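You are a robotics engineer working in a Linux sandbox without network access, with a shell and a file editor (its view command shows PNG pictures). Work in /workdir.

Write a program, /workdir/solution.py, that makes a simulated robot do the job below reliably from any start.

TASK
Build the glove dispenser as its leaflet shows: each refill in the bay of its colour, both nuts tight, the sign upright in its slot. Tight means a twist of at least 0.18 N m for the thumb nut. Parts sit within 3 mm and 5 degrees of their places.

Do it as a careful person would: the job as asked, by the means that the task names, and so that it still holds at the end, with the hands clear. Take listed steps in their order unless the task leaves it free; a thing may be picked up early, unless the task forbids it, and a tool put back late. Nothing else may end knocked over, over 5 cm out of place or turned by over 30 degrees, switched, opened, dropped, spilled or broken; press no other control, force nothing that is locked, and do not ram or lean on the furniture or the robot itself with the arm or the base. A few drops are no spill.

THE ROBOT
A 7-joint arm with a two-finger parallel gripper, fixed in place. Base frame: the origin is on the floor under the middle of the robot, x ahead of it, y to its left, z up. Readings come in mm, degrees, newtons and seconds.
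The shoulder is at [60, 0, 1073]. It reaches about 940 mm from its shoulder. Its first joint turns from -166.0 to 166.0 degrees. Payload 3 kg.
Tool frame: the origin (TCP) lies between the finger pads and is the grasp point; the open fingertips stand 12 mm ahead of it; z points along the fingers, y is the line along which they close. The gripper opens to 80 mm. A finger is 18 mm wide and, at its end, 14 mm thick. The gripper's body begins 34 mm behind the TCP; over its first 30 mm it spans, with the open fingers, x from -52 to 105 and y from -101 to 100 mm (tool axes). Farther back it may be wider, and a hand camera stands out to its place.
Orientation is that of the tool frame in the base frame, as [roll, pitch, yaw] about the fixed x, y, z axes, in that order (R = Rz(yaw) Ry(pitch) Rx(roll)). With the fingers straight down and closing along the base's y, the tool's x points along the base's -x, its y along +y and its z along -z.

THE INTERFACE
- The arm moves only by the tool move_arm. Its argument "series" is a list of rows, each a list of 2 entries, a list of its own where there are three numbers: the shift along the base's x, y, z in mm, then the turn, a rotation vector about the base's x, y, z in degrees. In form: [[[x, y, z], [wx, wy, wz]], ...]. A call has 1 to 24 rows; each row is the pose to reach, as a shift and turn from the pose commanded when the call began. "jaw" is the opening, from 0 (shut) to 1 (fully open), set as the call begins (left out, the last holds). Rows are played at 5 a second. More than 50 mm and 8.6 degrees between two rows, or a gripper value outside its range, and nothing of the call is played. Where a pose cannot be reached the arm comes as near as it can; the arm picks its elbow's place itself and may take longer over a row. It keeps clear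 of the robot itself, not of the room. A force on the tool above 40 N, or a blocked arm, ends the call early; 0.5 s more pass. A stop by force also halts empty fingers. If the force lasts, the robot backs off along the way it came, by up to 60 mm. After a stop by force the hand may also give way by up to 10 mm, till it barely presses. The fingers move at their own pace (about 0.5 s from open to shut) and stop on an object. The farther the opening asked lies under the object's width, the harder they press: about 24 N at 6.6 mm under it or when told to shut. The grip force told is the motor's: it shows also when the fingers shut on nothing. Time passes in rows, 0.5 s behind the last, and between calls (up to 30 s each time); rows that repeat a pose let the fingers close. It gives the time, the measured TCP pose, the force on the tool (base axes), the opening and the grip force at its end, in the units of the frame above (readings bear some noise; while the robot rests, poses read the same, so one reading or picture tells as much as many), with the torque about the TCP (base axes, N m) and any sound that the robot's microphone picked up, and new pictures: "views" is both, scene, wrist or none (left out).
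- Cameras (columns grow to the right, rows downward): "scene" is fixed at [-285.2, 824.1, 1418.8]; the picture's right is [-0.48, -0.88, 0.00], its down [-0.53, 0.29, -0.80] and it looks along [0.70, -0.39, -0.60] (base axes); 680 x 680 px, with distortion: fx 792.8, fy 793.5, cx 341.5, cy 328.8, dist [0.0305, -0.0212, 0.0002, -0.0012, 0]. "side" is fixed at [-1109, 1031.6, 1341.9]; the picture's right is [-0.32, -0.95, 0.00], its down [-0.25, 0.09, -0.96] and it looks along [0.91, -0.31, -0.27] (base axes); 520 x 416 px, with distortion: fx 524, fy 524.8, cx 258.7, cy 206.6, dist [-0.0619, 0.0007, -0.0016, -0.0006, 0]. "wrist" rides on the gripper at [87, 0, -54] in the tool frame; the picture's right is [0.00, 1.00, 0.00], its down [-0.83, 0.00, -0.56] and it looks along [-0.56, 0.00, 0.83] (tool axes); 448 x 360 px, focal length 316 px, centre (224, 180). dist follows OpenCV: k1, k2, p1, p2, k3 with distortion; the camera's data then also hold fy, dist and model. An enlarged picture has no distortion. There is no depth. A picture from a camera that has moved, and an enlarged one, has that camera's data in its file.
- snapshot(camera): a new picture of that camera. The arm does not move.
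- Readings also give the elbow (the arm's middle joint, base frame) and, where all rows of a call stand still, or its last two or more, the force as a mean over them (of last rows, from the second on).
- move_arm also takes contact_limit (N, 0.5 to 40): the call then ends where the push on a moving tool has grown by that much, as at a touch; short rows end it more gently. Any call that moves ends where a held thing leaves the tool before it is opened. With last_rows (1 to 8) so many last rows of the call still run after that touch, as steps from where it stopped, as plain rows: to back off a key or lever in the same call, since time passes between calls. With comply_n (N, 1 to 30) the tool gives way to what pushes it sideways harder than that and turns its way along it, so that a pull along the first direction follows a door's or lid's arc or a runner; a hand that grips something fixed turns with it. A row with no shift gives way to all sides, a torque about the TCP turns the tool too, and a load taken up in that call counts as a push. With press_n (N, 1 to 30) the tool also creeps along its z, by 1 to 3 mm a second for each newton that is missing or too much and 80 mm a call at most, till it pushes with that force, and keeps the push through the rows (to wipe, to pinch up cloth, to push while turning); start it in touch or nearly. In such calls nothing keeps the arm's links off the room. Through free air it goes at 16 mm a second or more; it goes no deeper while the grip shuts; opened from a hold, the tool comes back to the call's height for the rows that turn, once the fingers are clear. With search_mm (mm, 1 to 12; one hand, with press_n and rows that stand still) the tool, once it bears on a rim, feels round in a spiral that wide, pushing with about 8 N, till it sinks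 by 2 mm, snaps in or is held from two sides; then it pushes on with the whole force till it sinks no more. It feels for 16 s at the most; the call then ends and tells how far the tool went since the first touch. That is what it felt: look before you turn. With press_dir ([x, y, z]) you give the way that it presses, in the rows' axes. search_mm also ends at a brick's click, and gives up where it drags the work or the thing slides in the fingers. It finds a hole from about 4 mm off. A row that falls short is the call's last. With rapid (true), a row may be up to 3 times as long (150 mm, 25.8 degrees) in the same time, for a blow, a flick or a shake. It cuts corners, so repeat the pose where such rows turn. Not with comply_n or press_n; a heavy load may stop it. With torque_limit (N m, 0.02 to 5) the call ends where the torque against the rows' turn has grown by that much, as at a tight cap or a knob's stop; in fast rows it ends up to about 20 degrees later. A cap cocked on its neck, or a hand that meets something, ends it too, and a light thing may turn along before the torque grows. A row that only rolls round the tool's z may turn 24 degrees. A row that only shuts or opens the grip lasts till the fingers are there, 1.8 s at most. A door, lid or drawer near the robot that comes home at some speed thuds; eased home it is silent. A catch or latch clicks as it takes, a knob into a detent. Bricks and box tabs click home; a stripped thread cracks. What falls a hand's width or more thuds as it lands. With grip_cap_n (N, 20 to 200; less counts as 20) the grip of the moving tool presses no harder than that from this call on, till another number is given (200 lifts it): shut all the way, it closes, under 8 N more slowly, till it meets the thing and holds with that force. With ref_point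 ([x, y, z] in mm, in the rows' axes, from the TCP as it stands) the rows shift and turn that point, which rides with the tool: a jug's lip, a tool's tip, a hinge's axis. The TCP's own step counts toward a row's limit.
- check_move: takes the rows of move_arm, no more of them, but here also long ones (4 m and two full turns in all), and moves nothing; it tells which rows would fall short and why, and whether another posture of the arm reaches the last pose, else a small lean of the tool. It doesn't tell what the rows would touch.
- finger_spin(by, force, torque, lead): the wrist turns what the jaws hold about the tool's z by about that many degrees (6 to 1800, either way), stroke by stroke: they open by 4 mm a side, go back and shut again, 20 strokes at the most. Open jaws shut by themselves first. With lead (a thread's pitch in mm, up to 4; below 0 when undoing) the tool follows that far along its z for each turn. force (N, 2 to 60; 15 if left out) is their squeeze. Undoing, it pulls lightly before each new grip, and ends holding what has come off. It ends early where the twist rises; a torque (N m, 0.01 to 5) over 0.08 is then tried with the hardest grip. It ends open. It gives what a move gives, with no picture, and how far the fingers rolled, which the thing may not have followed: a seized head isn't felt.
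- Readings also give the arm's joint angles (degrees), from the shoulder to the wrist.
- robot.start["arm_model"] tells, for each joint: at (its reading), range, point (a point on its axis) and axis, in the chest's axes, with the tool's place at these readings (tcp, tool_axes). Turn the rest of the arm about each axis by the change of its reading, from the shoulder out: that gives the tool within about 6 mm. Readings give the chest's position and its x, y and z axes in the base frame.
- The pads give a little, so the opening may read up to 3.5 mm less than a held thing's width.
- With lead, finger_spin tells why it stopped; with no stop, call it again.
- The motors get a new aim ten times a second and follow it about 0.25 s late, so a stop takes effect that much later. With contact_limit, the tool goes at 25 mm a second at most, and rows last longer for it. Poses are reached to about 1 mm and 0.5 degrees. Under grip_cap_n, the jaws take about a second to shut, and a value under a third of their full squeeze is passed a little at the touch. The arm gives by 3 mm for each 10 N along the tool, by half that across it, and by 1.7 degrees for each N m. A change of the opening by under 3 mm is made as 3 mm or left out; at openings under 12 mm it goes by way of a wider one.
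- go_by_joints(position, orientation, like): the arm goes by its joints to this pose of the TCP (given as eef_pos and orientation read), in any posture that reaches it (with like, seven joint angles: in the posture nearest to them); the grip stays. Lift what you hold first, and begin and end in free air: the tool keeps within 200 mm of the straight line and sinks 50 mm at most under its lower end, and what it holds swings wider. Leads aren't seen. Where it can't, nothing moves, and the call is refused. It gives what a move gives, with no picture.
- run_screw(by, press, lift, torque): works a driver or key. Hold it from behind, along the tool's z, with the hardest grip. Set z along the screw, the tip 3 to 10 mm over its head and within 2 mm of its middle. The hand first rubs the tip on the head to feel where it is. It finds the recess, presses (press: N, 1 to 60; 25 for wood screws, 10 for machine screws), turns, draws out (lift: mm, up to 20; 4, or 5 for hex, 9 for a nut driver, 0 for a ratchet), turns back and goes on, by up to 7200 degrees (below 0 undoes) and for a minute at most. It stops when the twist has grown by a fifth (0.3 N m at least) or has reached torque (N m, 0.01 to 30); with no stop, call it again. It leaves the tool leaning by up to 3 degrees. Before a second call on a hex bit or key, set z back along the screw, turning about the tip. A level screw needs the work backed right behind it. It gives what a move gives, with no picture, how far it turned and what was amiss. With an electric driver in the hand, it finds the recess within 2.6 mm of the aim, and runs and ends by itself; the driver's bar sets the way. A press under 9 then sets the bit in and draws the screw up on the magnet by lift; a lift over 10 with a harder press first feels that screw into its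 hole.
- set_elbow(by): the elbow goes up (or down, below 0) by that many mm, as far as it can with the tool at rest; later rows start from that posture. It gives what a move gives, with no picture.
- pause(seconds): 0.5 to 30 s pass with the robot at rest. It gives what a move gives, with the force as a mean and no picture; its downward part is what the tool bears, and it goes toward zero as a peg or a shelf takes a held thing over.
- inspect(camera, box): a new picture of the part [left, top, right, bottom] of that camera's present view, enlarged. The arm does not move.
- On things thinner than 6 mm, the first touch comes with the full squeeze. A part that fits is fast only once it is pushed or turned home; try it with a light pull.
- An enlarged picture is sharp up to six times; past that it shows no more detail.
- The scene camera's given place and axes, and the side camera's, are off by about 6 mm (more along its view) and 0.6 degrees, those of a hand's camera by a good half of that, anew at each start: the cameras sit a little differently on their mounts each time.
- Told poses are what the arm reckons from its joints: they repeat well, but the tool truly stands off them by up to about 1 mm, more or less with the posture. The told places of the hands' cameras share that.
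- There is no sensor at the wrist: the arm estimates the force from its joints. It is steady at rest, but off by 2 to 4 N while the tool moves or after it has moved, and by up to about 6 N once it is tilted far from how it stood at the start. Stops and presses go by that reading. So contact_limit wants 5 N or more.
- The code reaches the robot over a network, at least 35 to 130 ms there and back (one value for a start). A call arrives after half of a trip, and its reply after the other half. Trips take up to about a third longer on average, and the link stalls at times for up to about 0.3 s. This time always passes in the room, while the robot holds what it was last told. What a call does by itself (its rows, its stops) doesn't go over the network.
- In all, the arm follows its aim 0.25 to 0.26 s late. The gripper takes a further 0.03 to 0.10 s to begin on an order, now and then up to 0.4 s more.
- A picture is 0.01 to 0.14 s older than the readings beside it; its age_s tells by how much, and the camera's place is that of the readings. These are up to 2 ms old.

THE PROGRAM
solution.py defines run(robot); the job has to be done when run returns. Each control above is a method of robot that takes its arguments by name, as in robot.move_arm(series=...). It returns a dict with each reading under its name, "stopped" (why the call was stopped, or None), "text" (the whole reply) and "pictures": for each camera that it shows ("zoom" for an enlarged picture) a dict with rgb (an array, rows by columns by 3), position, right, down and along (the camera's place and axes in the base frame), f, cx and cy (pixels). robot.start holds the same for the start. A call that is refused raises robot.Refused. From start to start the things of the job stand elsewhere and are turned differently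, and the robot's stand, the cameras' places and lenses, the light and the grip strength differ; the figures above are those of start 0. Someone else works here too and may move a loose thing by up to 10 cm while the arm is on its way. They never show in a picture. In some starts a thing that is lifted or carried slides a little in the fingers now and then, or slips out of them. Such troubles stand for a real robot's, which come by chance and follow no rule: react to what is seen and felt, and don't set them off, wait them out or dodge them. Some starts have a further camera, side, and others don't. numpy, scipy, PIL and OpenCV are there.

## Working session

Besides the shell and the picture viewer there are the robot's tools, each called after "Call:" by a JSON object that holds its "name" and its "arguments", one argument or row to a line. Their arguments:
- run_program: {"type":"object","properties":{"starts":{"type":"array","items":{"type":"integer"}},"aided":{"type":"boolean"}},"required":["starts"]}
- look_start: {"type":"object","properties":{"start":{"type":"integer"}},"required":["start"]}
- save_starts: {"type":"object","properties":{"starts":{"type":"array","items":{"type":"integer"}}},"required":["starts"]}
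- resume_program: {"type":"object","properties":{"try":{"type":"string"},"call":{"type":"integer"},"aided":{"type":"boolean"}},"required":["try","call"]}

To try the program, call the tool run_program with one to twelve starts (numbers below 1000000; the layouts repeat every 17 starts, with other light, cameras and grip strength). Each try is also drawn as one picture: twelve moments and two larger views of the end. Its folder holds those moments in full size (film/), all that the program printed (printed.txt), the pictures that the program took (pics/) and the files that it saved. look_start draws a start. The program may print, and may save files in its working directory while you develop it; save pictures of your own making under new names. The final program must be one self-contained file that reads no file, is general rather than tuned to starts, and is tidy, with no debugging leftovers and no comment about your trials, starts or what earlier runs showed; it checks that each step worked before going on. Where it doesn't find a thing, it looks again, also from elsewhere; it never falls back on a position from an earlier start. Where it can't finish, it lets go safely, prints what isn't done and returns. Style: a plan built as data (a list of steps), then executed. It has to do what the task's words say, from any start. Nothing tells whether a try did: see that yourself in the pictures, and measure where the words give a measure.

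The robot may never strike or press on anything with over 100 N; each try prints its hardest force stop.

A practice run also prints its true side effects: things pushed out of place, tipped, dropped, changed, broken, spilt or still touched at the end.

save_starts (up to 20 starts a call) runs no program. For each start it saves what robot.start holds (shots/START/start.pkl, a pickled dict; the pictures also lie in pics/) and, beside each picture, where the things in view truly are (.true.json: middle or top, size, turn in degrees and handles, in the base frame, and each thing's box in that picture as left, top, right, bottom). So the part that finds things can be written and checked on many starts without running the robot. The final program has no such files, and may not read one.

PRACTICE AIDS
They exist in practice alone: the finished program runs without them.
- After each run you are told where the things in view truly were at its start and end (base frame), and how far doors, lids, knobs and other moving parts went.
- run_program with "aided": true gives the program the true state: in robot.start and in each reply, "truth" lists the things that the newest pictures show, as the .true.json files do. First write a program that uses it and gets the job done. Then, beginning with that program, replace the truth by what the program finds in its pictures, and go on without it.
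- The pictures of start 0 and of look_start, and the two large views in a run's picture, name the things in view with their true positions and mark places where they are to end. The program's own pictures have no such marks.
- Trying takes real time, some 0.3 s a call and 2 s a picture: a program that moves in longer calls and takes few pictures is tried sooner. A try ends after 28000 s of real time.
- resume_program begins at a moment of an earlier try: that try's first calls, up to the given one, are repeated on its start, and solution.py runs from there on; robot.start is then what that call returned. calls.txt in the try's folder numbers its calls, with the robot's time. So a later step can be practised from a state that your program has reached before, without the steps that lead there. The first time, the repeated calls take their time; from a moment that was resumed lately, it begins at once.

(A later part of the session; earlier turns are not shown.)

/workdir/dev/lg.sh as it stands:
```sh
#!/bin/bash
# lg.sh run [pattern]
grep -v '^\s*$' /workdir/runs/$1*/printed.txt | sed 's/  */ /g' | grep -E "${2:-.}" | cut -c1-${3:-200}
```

```bash
cd /workdir; dev/lg.sh 022_start8 . 230 | awk '/> choose thumb nut/{f=1} f' | head -40
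```

```text
> choose thumb nut
 GRASP thumb nut cost 0.17 gap 44.0 grip [-0. 0. 9.5] pitch 0 posture [217.9 41.99] [288.34 -34.69]
 GRASP thumb nut cost 1.82 gap 44.0 grip [-0. 0. 9.5] pitch 0 posture [166.26 24.7 ] [288.34 -34.69]
> take thumb nut
 GRASP thumb nut cost 0.17 gap 44.0 grip [-0. 0. 9.5] pitch 0 posture [217.9 41.99] [288.34 -34.69]
 #238 t286 move_a 22 [[100.8, -252.0, -50.2], [8.4, 5.9, -164.2]] {'jaw': 1.0} -> [575.0, 234.1, 915.4] F[-0.4, 1.0, 1.4] g80.0/0.0 q7 -6.9 ez 1346 
 #239 t289 move_a 10 [[45.8, -114.5, -22.8], [0.3, -3.4, -74.8]] {'jaw': 1.0} -> [621.6, 119.4, 892.4] F[-2.1, 0.3, -1.5] g80.0/0.0 q7 51.0 ez 1342 
 #240 t290 move_a 3 [[-0.8, -0.3, -92.3], [0.3, -0.2, 0.2]] {'jaw': 1.0} -> [620.2, 119.3, 800.1] F[-1.0, -0.9, 0.7] g80.0/0.2 q7 54.7 ez 1301 
 FIT61 see_loose x1 sup 0.90 col 0.58 seen 1.00 moved [ 0.89 0.7 1.13 0.18 0.35 -0. ] at [621.67 119.82 731.7 ] yaw 0.00 sd [0.19 0.12 0.27 0.33 0.32 0.01]
! take: the thumb nut is not where it was
! fit: the thumb nut is not where it was
> recover
 #243 t291 move_a 1 [[0.0, 0.0, 0.0], [0.0, 0.0, 0.0]] -> [620.0, 119.1, 800.3] F[-1.1, -0.7, 0.6] g80.0/0.0 q7 54.7 ez 1301 
 #244 t294 move_a 12 [[0.0, 0.0, 91.4], [0.0, 0.0, 0.0]] -> [620.1, 118.4, 891.4] F[-2.2, 1.7, 0.7] g80.0/0.0 q7 50.9 ez 1343 
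> fit thumb nut
> choose thumb nut
> find_again thumb nut
 #245 t296 move_a 7 [[-38.3, -7.9, 115.5], [2.9, 18.4, 41.8]] {'jaw': 1.0} -> [581.8, 110.8, 1007.8] F[-2.2, -0.5, -0.6] g80.0/0.1 q7 4.8 ez 1364 
 #247 t299 move_a 10 [[37.3, -31.5, -0.9], [-0.3, -0.0, 74.8]] {'jaw': 1.0} -> [619.6, 80.0, 1006.6] F[-1.8, 0.5, -1.4] g80.0/0.1 q7 -58.5 ez 1368 
 GRASP thumb nut cost 0.17 gap 44.0 grip [-0. 0. 9.5] pitch 0 posture [219.48 42.03] [288.34 -34.69]
 GRASP thumb nut cost 1.82 gap 44.0 grip [-0. 0. 9.5] pitch 0 posture [166.26 24.7 ] [288.34 -34.69]
> take thumb nut
 GRASP thumb nut cost 0.17 gap 44.0 grip [-0. 0. 9.5] pitch 0 posture [219.48 42.03] [288.34 -34.69]
 #249 t304 move_a 16 [[-0.5, 39.1, -114.9], [10.4, -19.4, -116.0]] {'jaw': 1.0} -> [618.7, 118.6, 891.7] F[-1.4, -1.1, 0.0] g80.0/0.0 q7 50.2 ez 1343 
 #250 t305 move_a 3 [[0.4, 0.5, -91.5], [0.2, -0.4, 0.1]] {'jaw': 1.0} -> [619.4, 119.8, 799.8] F[-2.0, 0.7, 1.0] g80.0/0.0 q7 55.1 ez 1301 
 FIT62 see_loose x1 sup 0.90 col 0.58 seen 1.00 moved [ 2.35 0.8 1.05 0.15 0.59 -0. ] at [621.49 119.94 731.74] yaw 0.00 sd [0.19 0.12 0.27 0.33 0.31 0.01]
! take: the thumb nut is not where it was
! fit: the thumb nut is not where it was
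> recover
 #253 t306 move_a 1 [[0.0, 0.0, 0.0], [0.0, 0.0, 0.0]] -> [619.2, 119.3, 799.7] F[-2.0, 0.5, 0.9] g80.0/0.1 q7 55.1 ez 1301 
 #254 t309 move_a 12 [[0.0, 0.0, 92.0], [0.0, 0.0, 0.0]] -> [618.9, 119.2, 892.1] F[-1.1, -0.8, -0.9] g80.0/0.1 q7 50.1 ez 1344 
> fit thumb nut
> choose thumb nut
> find_again thumb nut
 #255 t311 move_a 7 [[-38.7, -8.8, 114.8], [2.7, 18.5, 41.7]] {'jaw': 1.0} -> [580.7, 110.3, 1006.9] F[-0.9, -1.1, -1.3] g80.0/0.1 q7 4.8 ez 1364 
 #257 t314 move_a 11 [[36.8, -31.0, -0.0], [-0.0, 0.2, 75.1]] {'jaw': 1.0} -> [617.3, 79.7, 1006.6] F[-2.9, -1.2, 0.1] g80.0/0.1 q7 -58.5 ez 1370 
 GRASP thumb nut cost 0.17 gap 44.0 grip [-0. 0. 9.5] pitch 0 posture [219.54 41.99] [288.34 -34.69]
 GRASP thumb nut cost 1.82 gap 44.0 grip [-0. 0. 9.5] pitch 0 posture [166.26 24.7 ] [288.34 -34.69]
> take thumb nut
 GRASP thumb nut cost 0.17 gap 44.0 grip [-0. 0. 9.5] pitch 0 posture [219.54 41.99] [288.34 -34.69]
```

```bash
cd /workdir; dev/lg.sh 022_start1 . 230 | awk '/> choose thumb nut/{f=1} f' | grep -v "move_a 2 \[\[" | head -120
```

```text
> choose thumb nut
 GRASP thumb nut cost 1.22 gap 44.0 grip [-0. 0. 9.5] pitch 0 posture [ 249.58 -123.47] [ 218.34 -104.63]
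 GRASP thumb nut cost 0.17 gap 44.0 grip [-0. 0. 9.5] pitch 0 posture [306.12 67.39] [ 218.34 -104.63]
> take thumb nut
 GRASP thumb nut cost 0.17 gap 44.0 grip [-0. 0. 9.5] pitch 0 posture [306.12 67.39] [ 218.34 -104.63]
 #247 t314 move_a 22 [[89.3, -211.9, -50.1], [5.7, 7.9, -162.9]] {'jaw': 1.0} -> [341.4, 460.8, 915.8] F[-2.9, -2.4, 0.6] g80.0/0.0 q7 0.2 ez 1363 
 #248 t317 move_a 11 [[44.7, -106.0, -25.0], [1.4, -3.4, -81.5]] {'jaw': 1.0} -> [385.6, 354.4, 891.0] F[-2.2, -0.8, -0.5] g80.0/0.1 q7 67.3 ez 1378 
 TRUE marker pen [794.0, 412.0, 729.0] -42.0 0
 #249 t319 move_a 3 [[0.3, -0.1, -90.9], [-0.4, -0.1, 0.0]] {'jaw': 1.0} -> [385.3, 354.5, 799.9] F[-0.4, -1.5, -0.9] g80.0/0.1 q7 67.5 ez 1341 
 FIT62 see_loose x1 sup 0.95 col 1.00 seen 1.00 moved [-0.22 -0.18 0.3 0.21 0.29 -0. ] at [385.66 354.1 730.87] yaw 0.00 sd [0.2 0.07 0.27 0.33 0.3 0.01]
 GRASP thumb nut cost 0.17 gap 44.0 grip [-0. 0. 9.5] pitch 0 posture [306.47 67.39] [ 218.34 -104.63]
 #252 t320 move_a 3 [[0.4, -0.4, -41.5], [0.3, 0.1, 0.1]] {'jaw': np.float64(0.55)} -> [386.4, 354.6, 758.7] F[-0.6, -0.4, 0.9] g44.1/0.0 q7 66.8 ez 1317 
 FIT63 see_loose x1 sup 0.96 col 1.00 seen 1.00 moved [ 0.29 -0.17 -0.24 -0.1 -0.03 -0. ] at [385.96 353.93 730.62] yaw -0.00 sd [0.19 0.07 0.17 0.27 0.25 0.01]
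 #256 t323 move_a 4 [[-0.0, -0.0, -18.7], [0.0, 0.0, 0.0]] {'contact_limit': 7} -> [385.5, 353.4, 739.7] F[-2.6, -1.1, -1.2] g44.1/0.1 q7 66.7 ez 1305 
 TRUE thumb nut [385.0, 354.0, 756.0] -51.0 0
 #258 t326 move_a 5 [[0.0, 0.0, 25.0], [0.0, 0.0, 0.0]] -> [385.5, 353.7, 764.4] F[-1.5, -0.8, 0.6] g25.2/24.8 q7 66.8 ez 1321 
> line_up
 TRUE thumb nut [385.0, 354.0, 893.0] -51.0 0
 #259 t328 move_a 5 [[0.0, 0.0, 136.1], [0.0, 0.0, 0.0]] -> [385.2, 354.2, 901.6] F[-1.4, -0.9, -0.8] g25.2/25.0 q7 67.4 ez 1381 
 TRUE thumb nut [162.0, 526.0, 891.0] 111.0 0
 #260 t333 move_a 22 [[-225.2, 172.9, -0.8], [-0.1, -0.2, 161.2]] -> [160.8, 526.5, 899.7] F[-3.5, -1.7, -1.4] g25.2/25.5 q7 -55.2 ez 1361 
 TRUE thumb nut [100.0, 573.0, 891.0] 154.0 1
 #261 t335 move_a 6 [[-61.4, 47.1, -0.2], [0.0, -0.0, 44.0]] -> [99.3, 573.3, 899.7] F[-1.4, 0.4, -0.5] g25.2/24.8 q7 -87.7 ez 1343 
 FIT64 see_load x1 sup 0.95 col 1.00 seen 0.86 moved [ 0.26 0.56 -0.17 -0.06 0.17 -0. ] at [ 99.59 573.11 890.35] yaw -84.90 sd [0.22 0.05 0.14 0.25 0.25 0.01]
 FIT65 refit_base x1 sup 0.89 col 0.50 seen 0.05 moved [ 0.64 0.94 -1.05 0.01 -0.03 0.13] at [265.91 626.53 729.81] yaw 45.14 sd [0.12 0.23 0.35 0.04 0.04 0.12]
 TRUE thumb nut [98.0, 576.0, 847.0] 155.0 0
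 FIT66 see_load x1 sup 0.96 col 1.00 seen 0.90 moved [0.36 0.62 0.02 0.01 0.05 0. ] at [ 97.63 574.94 846.68] yaw -84.50 sd [0.22 0.04 0.14 0.24 0.25 0.01]
 FIT67 refit_base x1 sup 0.90 col 0.50 seen 0.05 moved [ 0.07 -0.48 0.97 -0.02 -0. -0.03] at [266.29 626.24 730.77] yaw 45.10 sd [0.13 0.22 0.25 0.04 0.04 0.11]
 FIT68 refine_base x1 sup 1.00 col 0.50 seen 0.04 moved [-0.1 0.12 0.05 -0. -0. -0. ] at [266.14 626.26 730.82] yaw 45.10 sd [0.12 0.05 0.36 0.01 0.01 0.01]
> insert
 TRUE thumb nut [159.0, 580.0, 845.0] 154.0 0
 #269 t340 move_a 5 [[60.4, 5.1, -2.4], [-0.0, 0.2, -0.4]] -> [158.0, 580.2, 853.3] F[-1.7, -0.3, 0.4] g25.2/25.2 q7 -91.0 ez 1316 
 TRUE thumb nut [159.0, 581.0, 840.0] 154.0 0
 TRUE thumb nut [158.0, 581.0, 831.0] 154.0 0
 #278 t350 move_a 5 [[-0.0, -0.0, -9.0], [0.0, 0.0, 0.0]] {'contact_limit': 10} -> [157.4, 580.7, 839.9] F[-1.1, -2.0, -0.7] g25.2/24.8 q7 -90.1 ez 1309 
 OFF [-0.07 0.23 9.27 -0.25 0.09 -0. ]
 TRUE thumb nut [158.0, 580.0, 828.0] 154.0 0
 #279 t351 move_a 3 [[-0.0, -0.0, -5.3], [0.0, 0.0, 0.0]] {'contact_limit': 10} -> [157.4, 580.4, 836.7] F[0.4, -2.2, 0.0] g25.2/25.0 q7 -89.9 ez 1308 stopped in row 3: the force on the tool changed by as much as was asked; the co
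 TEXT wrist_torque: [0.21, -0.13, 0.03] | stopped in row 3: the force on the tool changed by as much as was asked; the commanded pose now lies on the row's line, as far along as the tool got
 FIT69 see_load x1 sup 0.92 col 1.00 seen 0.91 moved [-0.3 -0.51 0.26 0.28 -0.03 0. ] at [157.73 580.09 827.63] yaw -85.00 sd [0.22 0.04 0.14 0.24 0.25 0.01]
 OFF [-0.07 -0.31 6.33 0.04 0.06 -0.1 ]
> let_go
> tighten thumb nut
> centre_on thumb nut
 FIT70 see_loose x1 sup 0.97 col 1.00 seen 1.00 moved [ 0.07 0.41 0.25 0.17 -0.05 0. ] at [158.14 580.05 827.88] yaw -85.00 sd [0.19 0.04 0.12 0.23 0.22 0.01]
 #286 t355 move_a 1 [[0.7, -0.4, 0.7], [0.1, -0.3, 0.0]] -> [158.6, 580.2, 837.8] F[-1.5, -0.3, -0.4] g38.2/0.1 q7 -90.1 ez 1308 
 HEIGHT centre_on 6.581168263240556
 TRUE thumb nut [158.0, 580.0, 825.0] 105.0 0
 #293 t423 finger {'by': 1800.0, 'lead': 1.0, 'torque': 0.35} -> [158.4, 580.0, 835.5] F[-2.0, -0.2, 0.3] g39.5/0.0 q7 118.6 ez 1313 
 TEXT mean force: [-1.99, -0.17, 0.24] | wrist_torque: [-0.03, -0.28, 0.0] | fingers rolled: 1130.0 | strokes: 7
> centre_on thumb nut
 FIT71 see_loose x1 sup 0.97 col 1.00 seen 1.00 moved [ 1.61 0.23 -0.85 -0.14 0.17 -0. ] at [158.52 578.47 824.73] yaw -85.00 sd [0.14 0.14 0.13 0.23 0.22 0.01]
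 #296 t424 move_a 1 [[0.1, -1.6, -1.3], [0.5, -0.2, -0.0]] -> [158.7, 579.0, 834.7] F[-1.2, -1.7, 0.7] g39.5/0.1 q7 117.5 ez 1314 
 HEIGHT centre_on 3.427249468656669
 TRUE thumb nut [158.0, 580.0, 822.0] 144.0 0
 #299 t495 finger {'by': 1521.81, 'lead': 1.0, 'torque': 0.35} -> [157.7, 580.0, 832.3] F[-2.0, -1.9, -0.7] g39.9/0.0 q7 119.0 ez 1312 
 TEXT mean force: [-1.36, -2.16, -0.33] | wrist_torque: [0.2, -0.4, 0.01] | fingers rolled: 1080.0 | strokes: 7
> centre_on thumb nut
 FIT72 see_loose x1 sup 0.94 col 1.00 seen 1.00 moved [ 0.54 -0.44 -1.25 -0.02 0.06 -0. ] at [158.12 577.9 821.68] yaw -85.00 sd [0.14 0.14 0.13 0.22 0.22 0.01]
 #302 t497 move_a 1 [[0.4, -2.1, -1.1], [-0.1, -0.1, 0.0]] -> [158.8, 578.0, 830.5] F[-2.6, -0.7, -0.9] g39.9/0.0 q7 117.8 ez 1312 
 HEIGHT centre_on 0.37607154594547865
 TRUE side cheek [343.0, 702.0, 768.0] 46.0 0
 TRUE side cheek [189.0, 547.0, 768.0] 45.0 0
 TRUE thumb nut [158.0, 579.0, 822.0] 139.0 0
 #305 t539 finger {'by': 423.39, 'lead': 1.0, 'torque': 0.35} -> [157.9, 578.8, 831.2] F[-0.7, -1.3, -2.2] g39.1/0.0 q7 19.1 ez 1312 
 TEXT mean force: [-1.02, -1.27, -2.31] | wrist_torque: [0.18, -0.2, -0.09] | fingers rolled: 423.0 | strokes: 4
> centre_on thumb nut
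 FIT73 see_loose x1 sup 0.92 col 1.00 seen 1.00 moved [-0.39 0.4 -0.24 -0.12 -0.36 -0. ] at [158.49 578.32 821.74] yaw -85.00 sd [0.07 0.18 0.13 0.22 0.23 0.01]
 #308 t540 move_a 1 [[0.6, -0.5, 0.0], [-0.2, -0.2, 0.0]] -> [158.8, 578.7, 831.0] F[-0.9, -0.2, 0.2] g39.1/0.0 q7 18.9 ez 1311 
 HEIGHT centre_on 0.43815554191462525
 TRUE green glove refill [265.0, 625.0, 768.0] 45.0 0
 TRUE thumb nut [157.0, 579.0, 822.0] 136.0 0
 #310 t598 finger {'by': 445.74, 'lead': 1.0, 'torque': 0.35} -> [156.8, 579.2, 830.4] F[-0.5, -1.9, -0.2] g39.7/0.1 q7 -130.1 ez 1273 the twist at the wrist rose to the torque asked for
 TEXT mean force: [-0.56, -2.07, 0.15] | wrist_torque: [0.19, -0.2, 0.03] | fingers rolled: 369.0 | strokes: 8 | stopped: the twist at the wrist rose to the torque asked for
> centre_on thumb nut
 FIT74 see_loose x1 sup 0.93 col 0.98 seen 1.00 moved [ 0.48 -2.59 0.54 0.11 0.07 -0. ] at [155.95 577.61 821.58] yaw -85.00 sd [0.1 0.18 0.13 0.23 0.24 0.01]
 #313 t600 move_a 1 [[-0.9, -1.6, 0.7], [0.3, -0.2, 0.0]] -> [155.8, 578.1, 831.3] F[-1.0, -1.3, -0.8] g39.7/0.1 q7 -129.7 ez 1275 
 HEIGHT centre_on 0.2813475163603698
> stands_fast
 #316 t602 move_a 1 [[0.0, 0.0, 0.0], [0.0, 0.0, 0.0]] -> [156.1, 577.5, 831.4] F[-1.8, 0.4, 0.4] g39.7/0.1 q7 -129.8 ez 1275 
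 #318 t606 move_a 8 [[0.0, 0.0, 0.0], [-0.2, 0.1, -60.0]] -> [156.6, 578.6, 831.4] F[-2.4, 2.3, -0.2] g24.8/25.2 q7 -75.8 ez 1292 
 #319 t607 move_a 1 [[0.0, 0.0, 0.0], [-0.0, 0.0, -8.0]] -> [155.9, 578.9, 831.2] F[-2.0, 4.1, 0.6] g25.2/25.2 q7 -68.9 ez 1294 
 #320 t608 move_a 1 [[0.0, 0.0, 0.0], [-0.0, 0.0, -8.0]] -> [156.3, 578.9, 831.1] F[0.5, 2.5, 0.6] g25.2/24.9 q7 -61.6 ez 1296 
 #321 t609 move_a 1 [[0.0, 0.0, 0.0], [-0.0, 0.0, -8.0]] -> [156.3, 579.0, 831.2] F[-0.2, 3.2, -0.4] g25.2/24.5 q7 -54.5 ez 1297 
 #322 t610 move_a 1 [[0.0, 0.0, 0.0], [-0.0, -0.0, -8.0]] -> [156.5, 578.9, 831.4] F[-0.4, 2.8, 0.3] g24.8/25.4 q7 -47.8 ez 1299 
 HEIGHT stands_fast False
 TRUE dispenser base [265.0, 624.0, 774.0] 45.0 0
 TRUE orange glove refill [307.0, 668.0, 768.0] 45.0 0
 TRUE thumb nut [157.0, 578.0, 822.0] 133.0 0
 #324 t650 finger {'by': 389.29, 'lead': 1.0, 'torque': 0.35} -> [155.7, 578.8, 831.1] F[-1.8, -0.8, 0.8] g38.9/0.0 q7 -24.1 ez 1307 
 TEXT mean force: [-1.69, -0.71, 0.82] | wrist_torque: [0.07, -0.42, -0.03] | fingers rolled: 389.0 | strokes: 5
> centre_on thumb nut
 FIT75 see_loose x1 sup 0.88 col 1.00 seen 1.00 moved [ 0.01 0.76 0.32 0.07 -0.16 0. ] at [156.71 577.67 821.8 ] yaw -85.00 sd [0.1 0.17 0.13 0.22 0.24 0.01]
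 #327 t652 move_a 1 [[1.0, -1.1, 0.2], [-0.3, -0.2, 0.0]] -> [156.8, 577.7, 831.0] F[-0.5, -1.3, 0.4] g38.9/0.0 q7 -24.2 ez 1307 
 HEIGHT centre_on 0.4970245423602364
 #333 t673 finger {'by': 466.93, 'lead': 1.0, 'torque': 0.35} -> [156.2, 577.7, 831.4] F[-2.5, -1.2, 1.5] g39.1/0.1 q7 63.4 ez 1315 the twist at the wrist rose to the torque asked for
 TEXT mean force: [-2.4, -1.29, 1.56] | wrist_torque: [0.13, -0.3, 0.09] | fingers rolled: 98.0 | strokes: 3 | stopped: the twist at the wrist rose to the torque asked for
> centre_on thumb nut
 FIT76 see_loose x1 sup 0.88 col 1.00 seen 1.00 moved [ 1.09 0.54 -0.19 -0.21 0.26 0. ] at [157.34 576.63 821.61] yaw -85.00 sd [0.17 0.08 0.12 0.25 0.21 0.01]
 #336 t675 move_a 1 [[1.2, -1.1, -0.3], [-0.1, 0.3, 0.0]] -> [157.1, 576.5, 831.3] F[-2.7, -1.6, -0.1] g39.1/0.1 q7 63.3 ez 1315 
 HEIGHT centre_on 0.31244240310297755
> stands_fast
 #340 t680 move_a 10 [[0.0, 0.0, 0.0], [-0.2, 0.1, 69.1]] -> [157.5, 576.7, 831.1] F[0.6, -2.2, 0.0] g39.1/0.0 q7 1.6 ez 1310 
 #342 t684 move_a 8 [[0.0, 0.0, 0.0], [-0.1, -0.0, -60.0]] -> [155.9, 577.2, 831.1] F[-4.4, 0.7, 2.5] g25.0/24.9 q7 55.1 ez 1314 
 #343 t685 move_a 1 [[0.0, 0.0, 0.0], [-0.0, -0.0, -8.0]] -> [156.1, 577.5, 831.1] F[-5.6, 2.6, -0.9] g24.8/25.2 q7 62.0 ez 1314 
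 #344 t686 move_a 1 [[0.0, 0.0, 0.0], [-0.0, 0.0, -8.0]] -> [156.0, 577.6, 831.2] F[-3.7, 3.8, 1.0] g25.2/25.2 q7 69.3 ez 1314 
 #345 t686 move_a 1 [[0.0, 0.0, 0.0], [-0.0, -0.0, -8.0]] -> [156.4, 577.7, 831.4] F[-2.8, 2.2, -0.8] g25.2/25.2 q7 76.3 ez 1315 
 #346 t687 move_a 1 [[0.0, 0.0, 0.0], [-0.0, 0.0, -8.0]] -> [157.1, 577.8, 831.6] F[-2.0, 3.2, 1.9] g24.8/24.9 q7 83.4 ez 1315 
 HEIGHT stands_fast False
 TRUE blue glove refill [223.0, 581.0, 768.0] 46.0 0
 #348 t734 finger {'by': 400.48, 'lead': 1.0, 'torque': 0.35} -> [157.6, 577.5, 831.5] F[-0.3, -1.6, 0.8] g39.3/0.0 q7 70.3 ez 1314 the twist at the wrist rose to the torque asked for
 TEXT mean force: [-0.26, -1.44, 0.54] | wrist_torque: [0.07, -0.14, -0.07] | fingers rolled: 312.0 | strokes: 5 | stopped: the twist at the wrist rose to the torque asked for
> centre_on thumb nut
 FIT77 see_loose x1 sup 0.89 col 1.00 seen 1.00 moved [ 0.96 0.2 -0.02 -0.13 -0.02 -0. ] at [157.62 575.69 821.49] yaw -85.00 sd [0.18 0.07 0.13 0.25 0.21 0.01]
 #351 t735 move_a 1 [[0.1, -1.8, -0.5], [-0.0, -0.0, 0.0]] -> [157.4, 575.5, 831.3] F[0.0, -0.6, -0.7] g39.3/0.1 q7 70.3 ez 1315 
 HEIGHT centre_on 0.19260543061773205
> stands_fast
 #352 t738 move_a 11 [[0.0, 0.0, 0.0], [0.0, -0.0, 76.3]] -> [157.1, 575.9, 831.1] F[-2.2, -1.6, -0.3] g39.3/0.1 q7 2.5 ez 1309 
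 #354 t742 move_a 8 [[0.0, 0.0, 0.0], [-0.0, 0.2, -60.0]] -> [156.1, 576.3, 830.8] F[-5.7, 3.6, 0.4] g25.0/24.9 q7 56.1 ez 1314 
 #355 t743 move_a 1 [[0.0, 0.0, 0.0], [-0.0, 0.1, -8.0]] -> [155.4, 576.1, 830.8] F[-7.3, 0.3, -0.3] g24.8/25.2 q7 62.7 ez 1314 
```

```bash
cd /workdir; for s in 3 5 7; do echo == $s; dev/lg.sh 022_start$s . 250 | grep -v "move_a 2 \[\[\|TRUE" | grep -B9 -m1 "^! line_up"; done; python - <<'E'
import cv2,glob
f=sorted(glob.glob('/workdir/runs/022_start8/fit061.jpg'))[0]; print(cv2.imread(f).shape)
E
```

```text
== 3
 FIT78 see_loose x1 sup 0.94 col 1.00 seen 1.00 moved [-0.79 0.77 0.31 0.27 0.09 0. ] at [563.55 210.11 732.61] yaw 0.00 sd [0.14 0.16 0.27 0.33 0.32 0.01]
 GRASP thumb nut cost 0.17 gap 44.0 grip [-0. 0. 9.5] pitch 0 posture [245.28 72.65] [50.94 -6.02]
 #348 t672 move_a 3 [[-1.4, 0.8, -40.8], [-0.1, 0.2, 0.3]] {'jaw': np.float64(0.55)} -> [563.3, 210.9, 760.8] F[0.0, -1.5, 2.0] g43.6/0.0 q7 49.2 ez 1283 
 FIT79 see_loose x1 sup 0.94 col 1.00 seen 1.00 moved [-0.39 -0.04 0.16 -0. 0.23 -0. ] at [563.16 210.07 732.77] yaw 0.00 sd [0.15 0.18 0.19 0.27 0.28 0.01]
 #356 t679 move_a 4 [[-0.0, -0.0, -18.6], [0.0, 0.0, 0.0]] {'contact_limit': 7} -> [563.5, 209.9, 742.7] F[-1.7, -0.4, 1.3] g43.6/0.0 q7 48.0 ez 1271 
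 #358 t681 move_a 5 [[0.0, 0.0, 25.0], [0.0, 0.0, 0.0]] -> [563.2, 209.8, 767.5] F[-1.8, 0.7, 1.1] g25.0/38.8 q7 49.6 ez 1288 
> line_up
 #359 t683 move_a 5 [[0.0, 0.0, 135.3], [0.0, 0.0, 0.0]] -> [563.1, 209.9, 903.0] F[-0.8, -0.9, 1.2] g25.0/39.2 q7 61.2 ez 1356 
 #360 t688 move_a 16 [[-95.8, 496.0, -0.4], [-0.1, 0.1, 115.3]] -> [468.8, 694.9, 902.2] F[-0.7, -1.2, -0.2] g25.0/39.3 q7 -4.4 ez 1093 
! line_up: the arm fell short
== 5
 FIT62 see_loose x1 sup 0.93 col 1.00 seen 1.00 moved [ 0.61 1.65 0.66 0.21 0.32 -0. ] at [622.04 205.42 731.09] yaw 0.00 sd [0.2 0.13 0.29 0.33 0.32 0.01]
 GRASP thumb nut cost 0.85 gap 44.0 grip [-0. 0. 9.5] pitch 0 posture [193.62 50.07] [ 18.33 -18.17]
 #228 t297 move_a 3 [[-0.2, 0.5, -41.9], [0.0, 0.1, -0.1]] {'jaw': np.float64(0.55)} -> [621.4, 204.8, 758.8] F[-1.1, 1.4, 3.0] g43.6/0.0 q7 51.2 ez 1270 
 FIT63 see_loose x1 sup 0.95 col 1.00 seen 1.00 moved [ 0.37 -0.1 0.3 -0.01 0.1 -0. ] at [622.4 205.32 731.39] yaw 0.00 sd [0.2 0.13 0.19 0.28 0.26 0.01]
 #233 t301 move_a 4 [[-0.0, -0.0, -17.7], [0.0, 0.0, 0.0]] {'contact_limit': 7} -> [622.2, 205.5, 740.9] F[-0.3, 0.7, 2.1] g43.6/0.1 q7 51.2 ez 1258 
 #235 t304 move_a 5 [[0.0, 0.0, 25.0], [0.0, 0.0, 0.0]] -> [622.3, 204.7, 765.5] F[-0.7, 0.1, -1.0] g24.8/25.0 q7 51.5 ez 1273 
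> line_up
 #236 t306 move_a 5 [[0.0, 0.0, 136.0], [0.0, 0.0, 0.0]] -> [622.5, 204.6, 901.4] F[-2.2, 1.0, -0.4] g24.8/25.0 q7 50.9 ez 1337 
 #237 t309 move_a 13 [[-5.5, 430.7, -0.1], [0.4, 0.1, 95.9]] -> [616.2, 585.0, 901.7] F[0.7, 0.7, -0.3] g24.8/25.0 q7 -5.9 ez 1075 
! line_up: the arm fell short
== 7
 FIT76 see_loose x1 sup 0.92 col 1.00 seen 1.00 moved [-0.23 0.73 -0.03 -0.19 0.25 -0. ] at [701.74 218.45 732.3 ] yaw -0.00 sd [0.21 0.06 0.3 0.34 0.3 0.01]
 GRASP thumb nut cost 2.30 gap 44.0 grip [-0. 0. 9.5] pitch 0 posture [116.72 8.8 ] [ 19.63 -61.27]
 #302 t508 move_a 3 [[0.4, 0.6, -42.5], [-0.0, 0.1, 0.3]] {'jaw': np.float64(0.55)} -> [702.4, 218.0, 760.2] F[2.0, -0.8, 0.0] g44.1/0.1 q7 -1.3 ez 1217 
 FIT77 see_loose x1 sup 0.92 col 1.00 seen 1.00 moved [ 0.21 0.28 -0.13 -0.06 0.04 -0. ] at [701.94 218.74 732.17] yaw -0.00 sd [0.22 0.05 0.2 0.3 0.27 0.01]
 #307 t512 move_a 4 [[-0.0, -0.0, -18.0], [0.0, 0.0, 0.0]] {'contact_limit': 7} -> [701.5, 219.3, 740.9] F[0.5, -0.6, 0.4] g44.1/0.1 q7 -1.3 ez 1205 
 #309 t515 move_a 5 [[0.0, 0.0, 25.0], [0.0, 0.0, 0.0]] -> [701.7, 218.5, 766.4] F[0.8, 0.0, -0.6] g24.8/23.7 q7 -1.0 ez 1221 
> line_up
 #310 t516 move_a 5 [[0.0, 0.0, 135.2], [0.0, 0.0, 0.0]] -> [701.1, 219.1, 900.9] F[0.8, -0.6, -0.8] g24.8/23.6 q7 1.6 ez 1289 
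 #311 t520 move_a 14 [[-146.0, 431.3, 0.6], [0.1, 0.1, 100.1]] -> [560.7, 631.6, 901.9] F[1.2, 0.0, 0.2] g24.8/24.2 q7 -53.6 ez 1082 
! line_up: the arm fell short
(504, 1254, 3)
```

View /workdir/runs/022_start8/fit061.jpg

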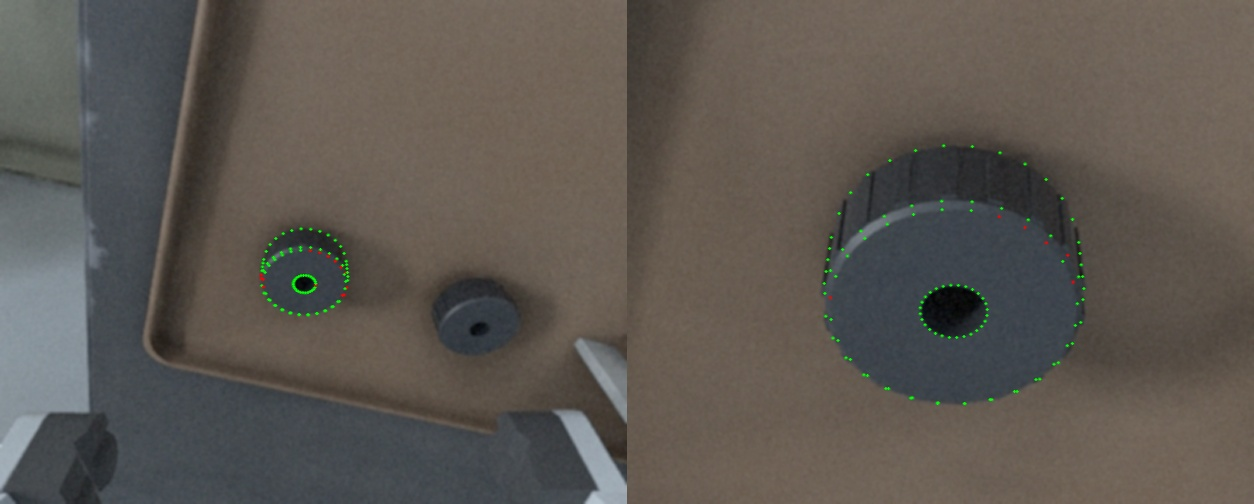

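```bash
cd /workdir; for s in 2; do echo == $s; dev/lg.sh 022_start$s . 270 | grep -v "move_a 2 \[\[" | grep -B78 -m1 "^! insert" | cut -c1-230; done; dev/lg.sh 022_start2 "MOUNT|CENTRE"
```

```text
== 2
 TRUE side cheek [346.0, 524.0, 769.0] 135.0 0
 #63 t93 move_a 24 [[-0.0, -0.0, -95.6], [0.0, 0.0, 0.0]] {'contact_limit': 10} -> [346.1, 524.3, 793.4] F[1.2, 0.7, 3.7] g18.0/23.9 q7 -123.8 ez 1189 stopped in row 24: the force on the tool changed by as much as was asked; the c
 TEXT wrist_torque: [-0.35, 0.32, 0.15] | stopped in row 24: the force on the tool changed by as much as was asked; the commanded pose now lies on the row's line, as far along as the tool got
 FIT8 see_load x1 sup 0.87 col 1.00 seen 0.58 moved [ 0.29 -0.21 -0.07 -0.03 0.31 0.05] at [345.84 522.95 768.05] yaw -45.28 sd [0.17 0.17 0.38 0.17 0.16 0.18]
 OFF [-0.27 -0.29 0.21 -0.1 0.13 -0.08]
> let_go
 #67 t96 move_a 5 [[0.0, 0.0, 40.0], [0.0, 0.0, 0.0]] -> [346.5, 523.5, 833.2] F[0.7, 1.6, -0.3] g22.0/0.0 q7 -125.2 ez 1211 
> check_seat cheek
 FIT9 refit_base x1 sup 0.95 col 0.96 seen 0.78 moved [ 0.37 0. -0.38 0. -0. -0.05] at [423.37 445.34 731.13] yaw -45.25 sd [0.06 0.09 0.2 0.04 0.04 0.04]
 FIT10 check_seat x1 sup 0.92 col 1.00 seen 0.95 moved [-0.59 -0.18 0.43 -0.01 0.12 0.06] at [346.01 523.05 767.88] yaw -45.19 sd [0.22 0.21 0.41 0.29 0.29 0.14]
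> fit cheek
> choose cheek
 GRASP cheek cost 0.67 gap 36.0 grip [-0. 0. 26.67] pitch 7 posture [154.19 34.6 ] [250.96 -5.15]
> take cheek
 GRASP cheek cost 0.67 gap 36.0 grip [-0. 0. 26.67] pitch 7 posture [154.19 34.6 ] [250.96 -5.15]
 #71 t104 move_a 22 [[-137.9, 98.6, -56.5], [11.7, 17.6, -157.3]] {'jaw': 1.0} -> [225.3, 636.5, 899.2] F[0.8, 1.8, 1.4] g80.0/0.0 q7 34.7 ez 1277 
 #72 t105 move_a 3 [[-18.8, 13.4, -7.7], [1.7, -1.1, -21.6]] {'jaw': 1.0} -> [206.8, 650.2, 891.1] F[2.4, 0.2, 2.3] g80.0/0.0 q7 58.7 ez 1277 
 FIT11 see_loose x1 sup 1.00 col 1.00 seen 1.00 moved [-0.42 -0.54 -0.53 0.15 0.09 -0.18] at [207.03 650.6 760.07] yaw 134.44 sd [0.11 0.11 0.14 0.12 0.12 0.09]
 GRASP cheek cost 0.67 gap 36.0 grip [-0. 0. 26.67] pitch 7 posture [153.86 34.74] [250.96 -5.15]
 FIT12 see_loose x1 sup 1.00 col 1.00 seen 1.00 moved [-0.35 -0.23 0.11 -0.01 0.03 -0.06] at [207.43 650.52 760.19] yaw 134.38 sd [0.1 0.11 0.1 0.11 0.11 0.08]
 #86 t118 move_a 7 [[-0.0, -0.0, -30.7], [0.0, 0.0, 0.0]] {'contact_limit': 7} -> [206.9, 650.5, 786.6] F[1.2, 0.0, 1.8] g36.0/0.1 q7 64.4 ez 1223 
 TRUE side cheek [207.0, 651.0, 785.0] -46.0 1
 #88 t121 move_a 5 [[0.0, 0.0, 25.0], [0.0, 0.0, 0.0]] -> [207.4, 650.6, 811.4] F[1.4, -1.1, -1.1] g18.0/23.6 q7 63.2 ez 1238 
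> line_up
 TRUE side cheek [207.0, 650.0, 921.0] -46.0 1
 #89 t123 move_a 5 [[0.0, 0.0, 135.3], [0.0, 0.0, 0.0]] -> [207.7, 650.0, 946.9] F[0.9, 2.0, 1.1] g18.0/23.8 q7 56.5 ez 1299 
 TRUE side cheek [499.0, 369.0, 921.0] -45.0 1
 #90 t126 move_a 11 [[292.3, -281.7, 0.4], [0.0, -0.2, 0.5]] -> [499.6, 368.3, 946.8] F[-0.3, 1.3, 1.0] g18.0/24.1 q7 10.1 ez 1358 
 FIT13 see_load x1 sup 0.98 col 1.00 seen 0.61 moved [-1.18 -0.11 0.3 -0.12 -0.38 0.35] at [500.75 367.85 920.58] yaw 135.16 sd [0.13 0.16 0.26 0.13 0.13 0.16]
 FIT14 refit_base x1 sup 0.76 col 0.50 seen 0.27 moved [ 1.01 -0.44 0.19 -0. -0.01 0.02] at [423.76 444.32 731.33] yaw -45.23 sd [0.09 0.17 0.26 0.05 0.05 0.07]
 TRUE side cheek [509.0, 379.0, 877.0] -46.0 0
 FIT15 see_load x1 sup 0.98 col 1.00 seen 0.61 moved [-0.22 0.33 0.23 -0.18 0.06 0.03] at [510.15 377.42 877.02] yaw 134.60 sd [0.13 0.14 0.24 0.12 0.12 0.15]
 FIT16 refit_base x3 sup 0.85 col 0.50 seen 0.22 moved [ 0.29 -4.69 0.56 -0. -0. -0.08] at [420.64 440.81 731.89] yaw -45.31 sd [0.11 0.17 0.24 0.05 0.05 0.09]
 FIT17 refine_base x1 sup 0.83 col 0.50 seen 0.05 moved [ 0.1 0.19 0.05 0. -0. 0. ] at [420.84 440.87 731.94] yaw -45.31 sd [0.17 0.2 0.27 0.01 0.01 0.01]
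> insert
 TRUE side cheek [496.0, 364.0, 875.0] -46.0 0
 TRUE side cheek [496.0, 364.0, 869.0] -46.0 0
 TRUE side cheek [496.0, 366.0, 864.0] -46.0 1
 #110 t143 move_a 5 [[-0.0, -0.0, -9.0], [0.0, 0.0, 0.0]] {'contact_limit': 10} -> [496.0, 365.3, 890.5] F[0.1, 1.8, 1.8] g18.0/23.9 q7 16.9 ez 1339 stopped in row 5: the force on the tool changed by as much as was asked; the comm
 TEXT wrist_torque: [-0.24, 0.36, 0.13] | stopped in row 5: the force on the tool changed by as much as was asked; the commanded pose now lies on the row's line, as far along as the tool got
 OFF [ 0.65 -0.7 95.89 -0.55 -0.13 -0.04]
 FIT18 see_load x1 sup 0.95 col 1.00 seen 0.61 moved [-0.51 -0.11 -0.15 -0.15 0.07 0.07] at [497.73 364.13 864.37] yaw 134.71 sd [0.16 0.16 0.27 0.15 0.15 0.16]
 OFF [ 0.14 -0.82 95.74 -0.7 -0.06 0.02]
 TRUE side cheek [499.0, 368.0, 785.0] -46.0 1
 #112 t152 move_a 5 [[0.0, 0.0, 0.0], [0.0, 0.0, 0.0]] {'press_n': 10, 'search_mm': 3, 'press_dir': [0, 0, -1]} -> [498.4, 367.4, 810.7] F[1.1, 1.4, 1.2] g18.0/23.9 q7 24.0 ez 1298 
 OFF [ 0.13 -3.75 15.93 -0.3 -0.16 0.23]
 OFF [ 0.13 -3.75 15.93 -0.3 -0.16 0.23]
 TRUE side cheek [499.0, 368.0, 769.0] -46.0 0
 #113 t154 move_a 5 [[-0.0, -0.0, -18.9], [0.0, 0.0, 0.0]] {'contact_limit': 10} -> [499.4, 368.4, 794.4] F[2.0, 2.4, 8.5] g18.0/24.0 q7 25.1 ez 1288 
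 FIT19 see_load x1 sup 0.99 col 1.00 seen 0.61 moved [ 0.06 0.21 0.2 -0.04 0.2 -0.05] at [500.67 367. 768.46] yaw 134.78 sd [0.16 0.16 0.25 0.16 0.16 0.16]
 OFF [ 0.27 -4.84 -0.17 -0.14 -0.06 0.09]
 TRUE dispenser base [424.0, 442.0, 774.0] -47.0 0
 TRUE side cheek [497.0, 362.0, 769.0] -48.0 0
 TRUE side cheek [349.0, 522.0, 768.0] 133.0 0
 #115 t171 move_a 5 [[0.0, 0.0, 0.0], [0.0, 0.0, 0.0]] {'press_n': 10, 'search_mm': 3, 'press_dir': [0, 0, -1]} -> [497.5, 361.6, 793.5] F[2.6, 3.8, 7.2] g18.0/23.8 q7 28.4 ez 1293 
 OFF [-3.47 0.7 -1.05 -1.62 0.48 -2.17]
 OFF [-3.47 0.7 -1.05 -1.62 0.48 -2.17]
 FIT20 see_load x1 sup 0.99 col 1.00 seen 0.60 moved [ 0.23 0.41 0.83 1.46 -0.22 -0.09] at [498.89 360.32 768.4 ] yaw 132.42 sd [0.14 0.16 0.23 0.15 0.15 0.16]
 OFF [-3.22 1.13 -0.23 -0.17 0.23 -2.27]
 TRUE dispenser base [425.0, 436.0, 774.0] -48.0 0
 TRUE side cheek [497.0, 355.0, 769.0] -49.0 0
 TRUE side cheek [352.0, 518.0, 768.0] 132.0 0
 #117 t186 move_a 5 [[0.0, 0.0, 0.0], [0.0, 0.0, 0.0]] {'press_n': 10, 'search_mm': 3, 'press_dir': [0, 0, -1]} -> [497.3, 354.7, 792.4] F[-0.7, 0.9, 3.6] g18.0/24.4 q7 27.9 ez 1295 
 OFF [-7.88 6.42 -1.34 0.43 0.01 -3.64]
 OFF [-7.88 6.42 -1.34 0.43 0.01 -3.64]
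 FIT21 see_load x1 sup 0.98 col 1.00 seen 0.56 moved [-0.23 -0.04 0.94 -0.62 -0.04 0.04] at [498.59 353.14 768.23] yaw 131.10 sd [0.2 0.2 0.26 0.19 0.2 0.16]
 OFF [-8.11 6.39 -0.4 -0.19 -0.01 -3.59]
 TRUE dispenser base [421.0, 435.0, 774.0] -51.0 0
 TRUE side cheek [490.0, 351.0, 769.0] -51.0 1
 #119 t200 move_a 5 [[0.0, 0.0, 0.0], [0.0, 0.0, 0.0]] {'press_n': 10, 'search_mm': 3, 'press_dir': [0, 0, -1]} -> [490.0, 351.0, 792.1] F[3.1, -2.0, -0.4] g18.0/23.2 q7 31.2 ez 1301 
 OFF [-6.01 13.87 -0.66 -1.05 0.92 -4.62]
 OFF [-6.01 13.87 -0.66 -1.05 0.92 -4.62]
 FIT22 see_load x1 sup 0.98 col 1.00 seen 0.58 moved [ 0.28 -0.27 0.66 1.07 0.11 -0.15] at [491.8 349.76 768.64] yaw 129.91 sd [0.16 0.16 0.25 0.16 0.16 0.17]
 OFF [-5.74 13.6 0.01 0.02 0.99 -4.78]
 TRUE side cheek [351.0, 519.0, 768.0] 129.0 0
 #121 t205 move_a 5 [[0.0, 0.0, 0.0], [0.0, 0.0, 0.0]] {'press_n': 10, 'search_mm': 3, 'press_dir': [0, 0, -1]} -> [489.5, 349.5, 791.7] F[1.1, 0.3, 1.4] g18.1/24.1 q7 29.4 ez 1301 stopped in row 5: it sank and bears again, or is 
 TEXT mean force: [2.23, -0.82, 7.52] | wrist_torque: [-0.12, 0.66, -0.22] | the tool went since the first touch: [-0.7, -1.6, -0.4] | stopped in row 5: it sank and bears again, or is held from two sides; the commanded pose is now
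 OFF [-6.29 14.82 -0.4 -0.3 0.61 -3.42]
! insert: the cheek does not go into its place
 MOUNT [-2.17 -2.49 -0.29 0.17 -0.02 -0.39] BASE [423.46 444.8 731.47] -45.267104084859646
 CENTRE (np.float64(-0.07393328522086778),)
```

```bash
cd /workdir; python - <<'E'
import cv2,numpy as np
a=cv2.imread('runs/022_start2/fit014.jpg');b=cv2.imread('runs/022_start2/fit016.jpg')
cv2.imwrite('v/a.png',np.vstack([a,b]))
E
dev/lg.sh 022_start4 . 270 | grep -v "move_a 2 \[\[\|TEXT\|OFF" | grep -B42 -m1 "^! insert" | cut -c1-200
```

```text
 FIT1 see_loose x1 sup 1.00 col 1.00 seen 1.00 moved [ 0.03 -0.07 0.27 0.07 -0. 0. ] at [200.46 535.89 759.71] yaw 128.46 sd [0.1 0.1 0.11 0.14 0.12 0.07]
 #28 t42 move_a 7 [[-0.0, -0.0, -30.7], [0.0, 0.0, 0.0]] {'contact_limit': 7} -> [200.6, 535.7, 785.6] F[0.0, 0.1, 0.0] g36.0/0.0 q7 41.8 ez 1306 
 TRUE side cheek [201.0, 537.0, 785.0] -51.0 1
 #30 t45 move_a 5 [[0.0, 0.0, 25.0], [0.0, 0.0, 0.0]] -> [200.4, 535.4, 810.2] F[0.3, 2.0, 0.7] g18.0/34.6 q7 41.3 ez 1319 
> line_up
 TRUE side cheek [201.0, 536.0, 921.0] -52.0 1
 #31 t47 move_a 5 [[0.0, 0.0, 136.1], [0.0, 0.0, 0.0]] -> [200.4, 535.2, 946.4] F[-0.6, 3.6, -0.5] g18.0/34.9 q7 38.5 ez 1369 
 TRUE side cheek [539.0, 602.0, 922.0] 42.0 1
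 #32 t50 move_a 13 [[339.1, 66.7, -0.1], [0.1, -0.1, 93.7]] -> [539.6, 601.7, 946.5] F[0.5, 1.8, 1.5] g18.0/35.0 q7 -76.0 ez 1213 
> centre_camera
 FIT2 see_load x1 sup 0.98 col 1.00 seen 0.63 moved [ 1.08 -0.55 -0.13 0.03 -0.54 -0.17] at [538.35 601.41 920.48] yaw -138.17 sd [0.16 0.14 0.29 0.15 0.16 0.16]
> centre_camera
 CENTRE (np.float64(0.831895199740601),)
 FIT3 see_load x1 sup 0.97 col 1.00 seen 0.64 moved [ 0.03 -0.03 -0.11 0.01 -0.16 -0.02] at [538.93 601.96 920.37] yaw -138.19 sd [0.12 0.11 0.26 0.11 0.1 0.14]
 FIT4 refit_base x1 sup 0.90 col 0.90 seen 0.40 moved [-1.17 -0.43 0.43 -0.01 -0. 0.01] at [468.5 519.56 731.38] yaw -137.79 sd [0.09 0.05 0.18 0.04 0.04 0.04]
 TRUE side cheek [535.0, 609.0, 878.0] 43.0 0
 FIT5 see_load x1 sup 0.95 col 1.00 seen 0.66 moved [ 0.14 -0.1 0.06 -0.15 -0.08 0.02] at [534.66 609.21 876.82] yaw -137.37 sd [0.11 0.11 0.26 0.11 0.1 0.13]
 FIT6 refit_base x1 sup 0.89 col 0.89 seen 0.35 moved [ 0.01 -0. 0.14 0. 0. 0.06] at [468.5 519.56 731.53] yaw -137.73 sd [0.09 0.06 0.16 0.04 0.04 0.04]
 FIT7 refine_base x1 sup 0.97 col 1.00 seen 0.11 moved [-0.03 -0.01 0.08 -0. 0. 0. ] at [468.51 519.59 731.61] yaw -137.73 sd [0.06 0.06 0.19 0.01 0.01 0.01]
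> insert
 TRUE side cheek [548.0, 594.0, 876.0] 42.0 0
 TRUE side cheek [549.0, 594.0, 870.0] 42.0 0
 TRUE side cheek [550.0, 593.0, 861.0] 42.0 0
 #48 t64 move_a 5 [[-0.0, -0.0, -9.0], [0.0, 0.0, 0.0]] {'contact_limit': 10} -> [549.8, 592.7, 885.5] F[-1.1, 2.0, -0.9] g18.0/34.9 q7 -76.6 ez 1196 
 TRUE side cheek [550.0, 594.0, 851.0] 42.0 1
 #49 t65 move_a 24 [[-0.0, -0.0, -94.4], [0.0, 0.0, 0.0]] {'contact_limit': 10} -> [549.7, 593.3, 876.1] F[-0.7, 1.4, 1.6] g18.0/35.2 q7 -76.2 ez 1193 stopped in row 5: the force on the tool changed b
 FIT8 see_load x1 sup 1.00 col 1.00 seen 0.66 moved [-0.01 0.7 0.41 0.44 0.21 0.01] at [549.79 593.08 850.43] yaw -137.96 sd [0.13 0.12 0.29 0.13 0.13 0.14]
 TRUE side cheek [549.0, 595.0, 831.0] 40.0 3
 #51 t73 move_a 5 [[0.0, 0.0, 0.0], [0.0, 0.0, 0.0]] {'press_n': 10, 'search_mm': 3, 'press_dir': [0, 0, -1]} -> [548.3, 595.4, 855.2] F[-0.8, 3.0, 1.1] g18.0/35.1 q7 -72.9 ez 1181 stopped in row 5: i
 #52 t74 move_a 17 [[-0.0, -0.0, -64.5], [0.0, 0.0, 0.0]] {'contact_limit': 10} -> [548.4, 595.3, 854.6] F[-0.7, 1.3, 0.1] g18.0/34.6 q7 -72.9 ez 1180 stopped in row 4: the force on the tool changed b
 FIT9 see_load x1 sup 1.00 col 1.00 seen 0.63 moved [-0.58 0.2 -0.06 0.66 0.24 0.13] at [549.47 594.71 828.9 ] yaw -140.01 sd [0.14 0.13 0.29 0.14 0.13 0.15]
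 TRUE side cheek [551.0, 595.0, 784.0] 40.0 1
 #54 t81 move_a 5 [[0.0, 0.0, 0.0], [0.0, 0.0, 0.0]] {'press_n': 10, 'search_mm': 3, 'press_dir': [0, 0, -1]} -> [551.2, 593.6, 808.4] F[-0.3, 1.1, 1.5] g18.0/35.0 q7 -75.1 ez 1156 stopped in row 5: i
 #55 t83 move_a 9 [[-0.0, -0.0, -17.6], [0.0, 0.0, 0.0]] {'contact_limit': 10} -> [551.3, 593.7, 808.4] F[-0.5, 0.4, 1.8] g18.0/35.1 q7 -75.1 ez 1156 stopped in row 4: the force on the tool changed by
 FIT10 see_load x1 sup 0.91 col 1.00 seen 0.64 moved [ 0.33 -0.12 -0.12 -0.47 0.23 -0.07] at [550.79 594.34 782.56] yaw -140.20 sd [0.13 0.13 0.31 0.13 0.13 0.14]
 TRUE dispenser base [468.0, 517.0, 774.0] -138.0 0
 TRUE side cheek [549.0, 590.0, 769.0] 42.0 0
 #57 t96 move_a 5 [[0.0, 0.0, 0.0], [0.0, 0.0, 0.0]] {'press_n': 10, 'search_mm': 3, 'press_dir': [0, 0, -1]} -> [549.7, 588.9, 793.1] F[-0.3, -0.1, 0.5] g18.0/35.2 q7 -76.5 ez 1151 stopped in row 5: 
 FIT11 see_load x1 sup 0.76 col 1.00 seen 0.61 moved [-0.16 -0.39 0.36 0.16 -0. 0.03] at [549.22 589.42 767.62] yaw -137.86 sd [0.19 0.2 0.41 0.26 0.24 0.14]
 #59 t110 move_a 5 [[0.0, 0.0, 0.0], [0.0, 0.0, 0.0]] {'press_n': 10, 'search_mm': 3, 'press_dir': [0, 0, -1]} -> [547.2, 590.1, 792.7] F[-2.2, 2.6, 1.4] g18.0/34.8 q7 -76.3 ez 1151 stopped in row 5: 
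 FIT12 see_load x1 sup 0.84 col 1.00 seen 0.54 moved [ 0.35 0.96 0.35 -0.04 0.05 -0.07] at [547.08 589.65 767.56] yaw -137.83 sd [0.19 0.2 0.42 0.26 0.24 0.17]
 #61 t115 move_a 5 [[0.0, 0.0, 0.0], [0.0, 0.0, 0.0]] {'press_n': 10, 'search_mm': 3, 'press_dir': [0, 0, -1]} -> [546.6, 588.2, 792.9] F[-0.9, 2.7, 1.4] g18.0/34.7 q7 -76.9 ez 1156 stopped in row 5: 
! insert: the cheek does not go into its place
```

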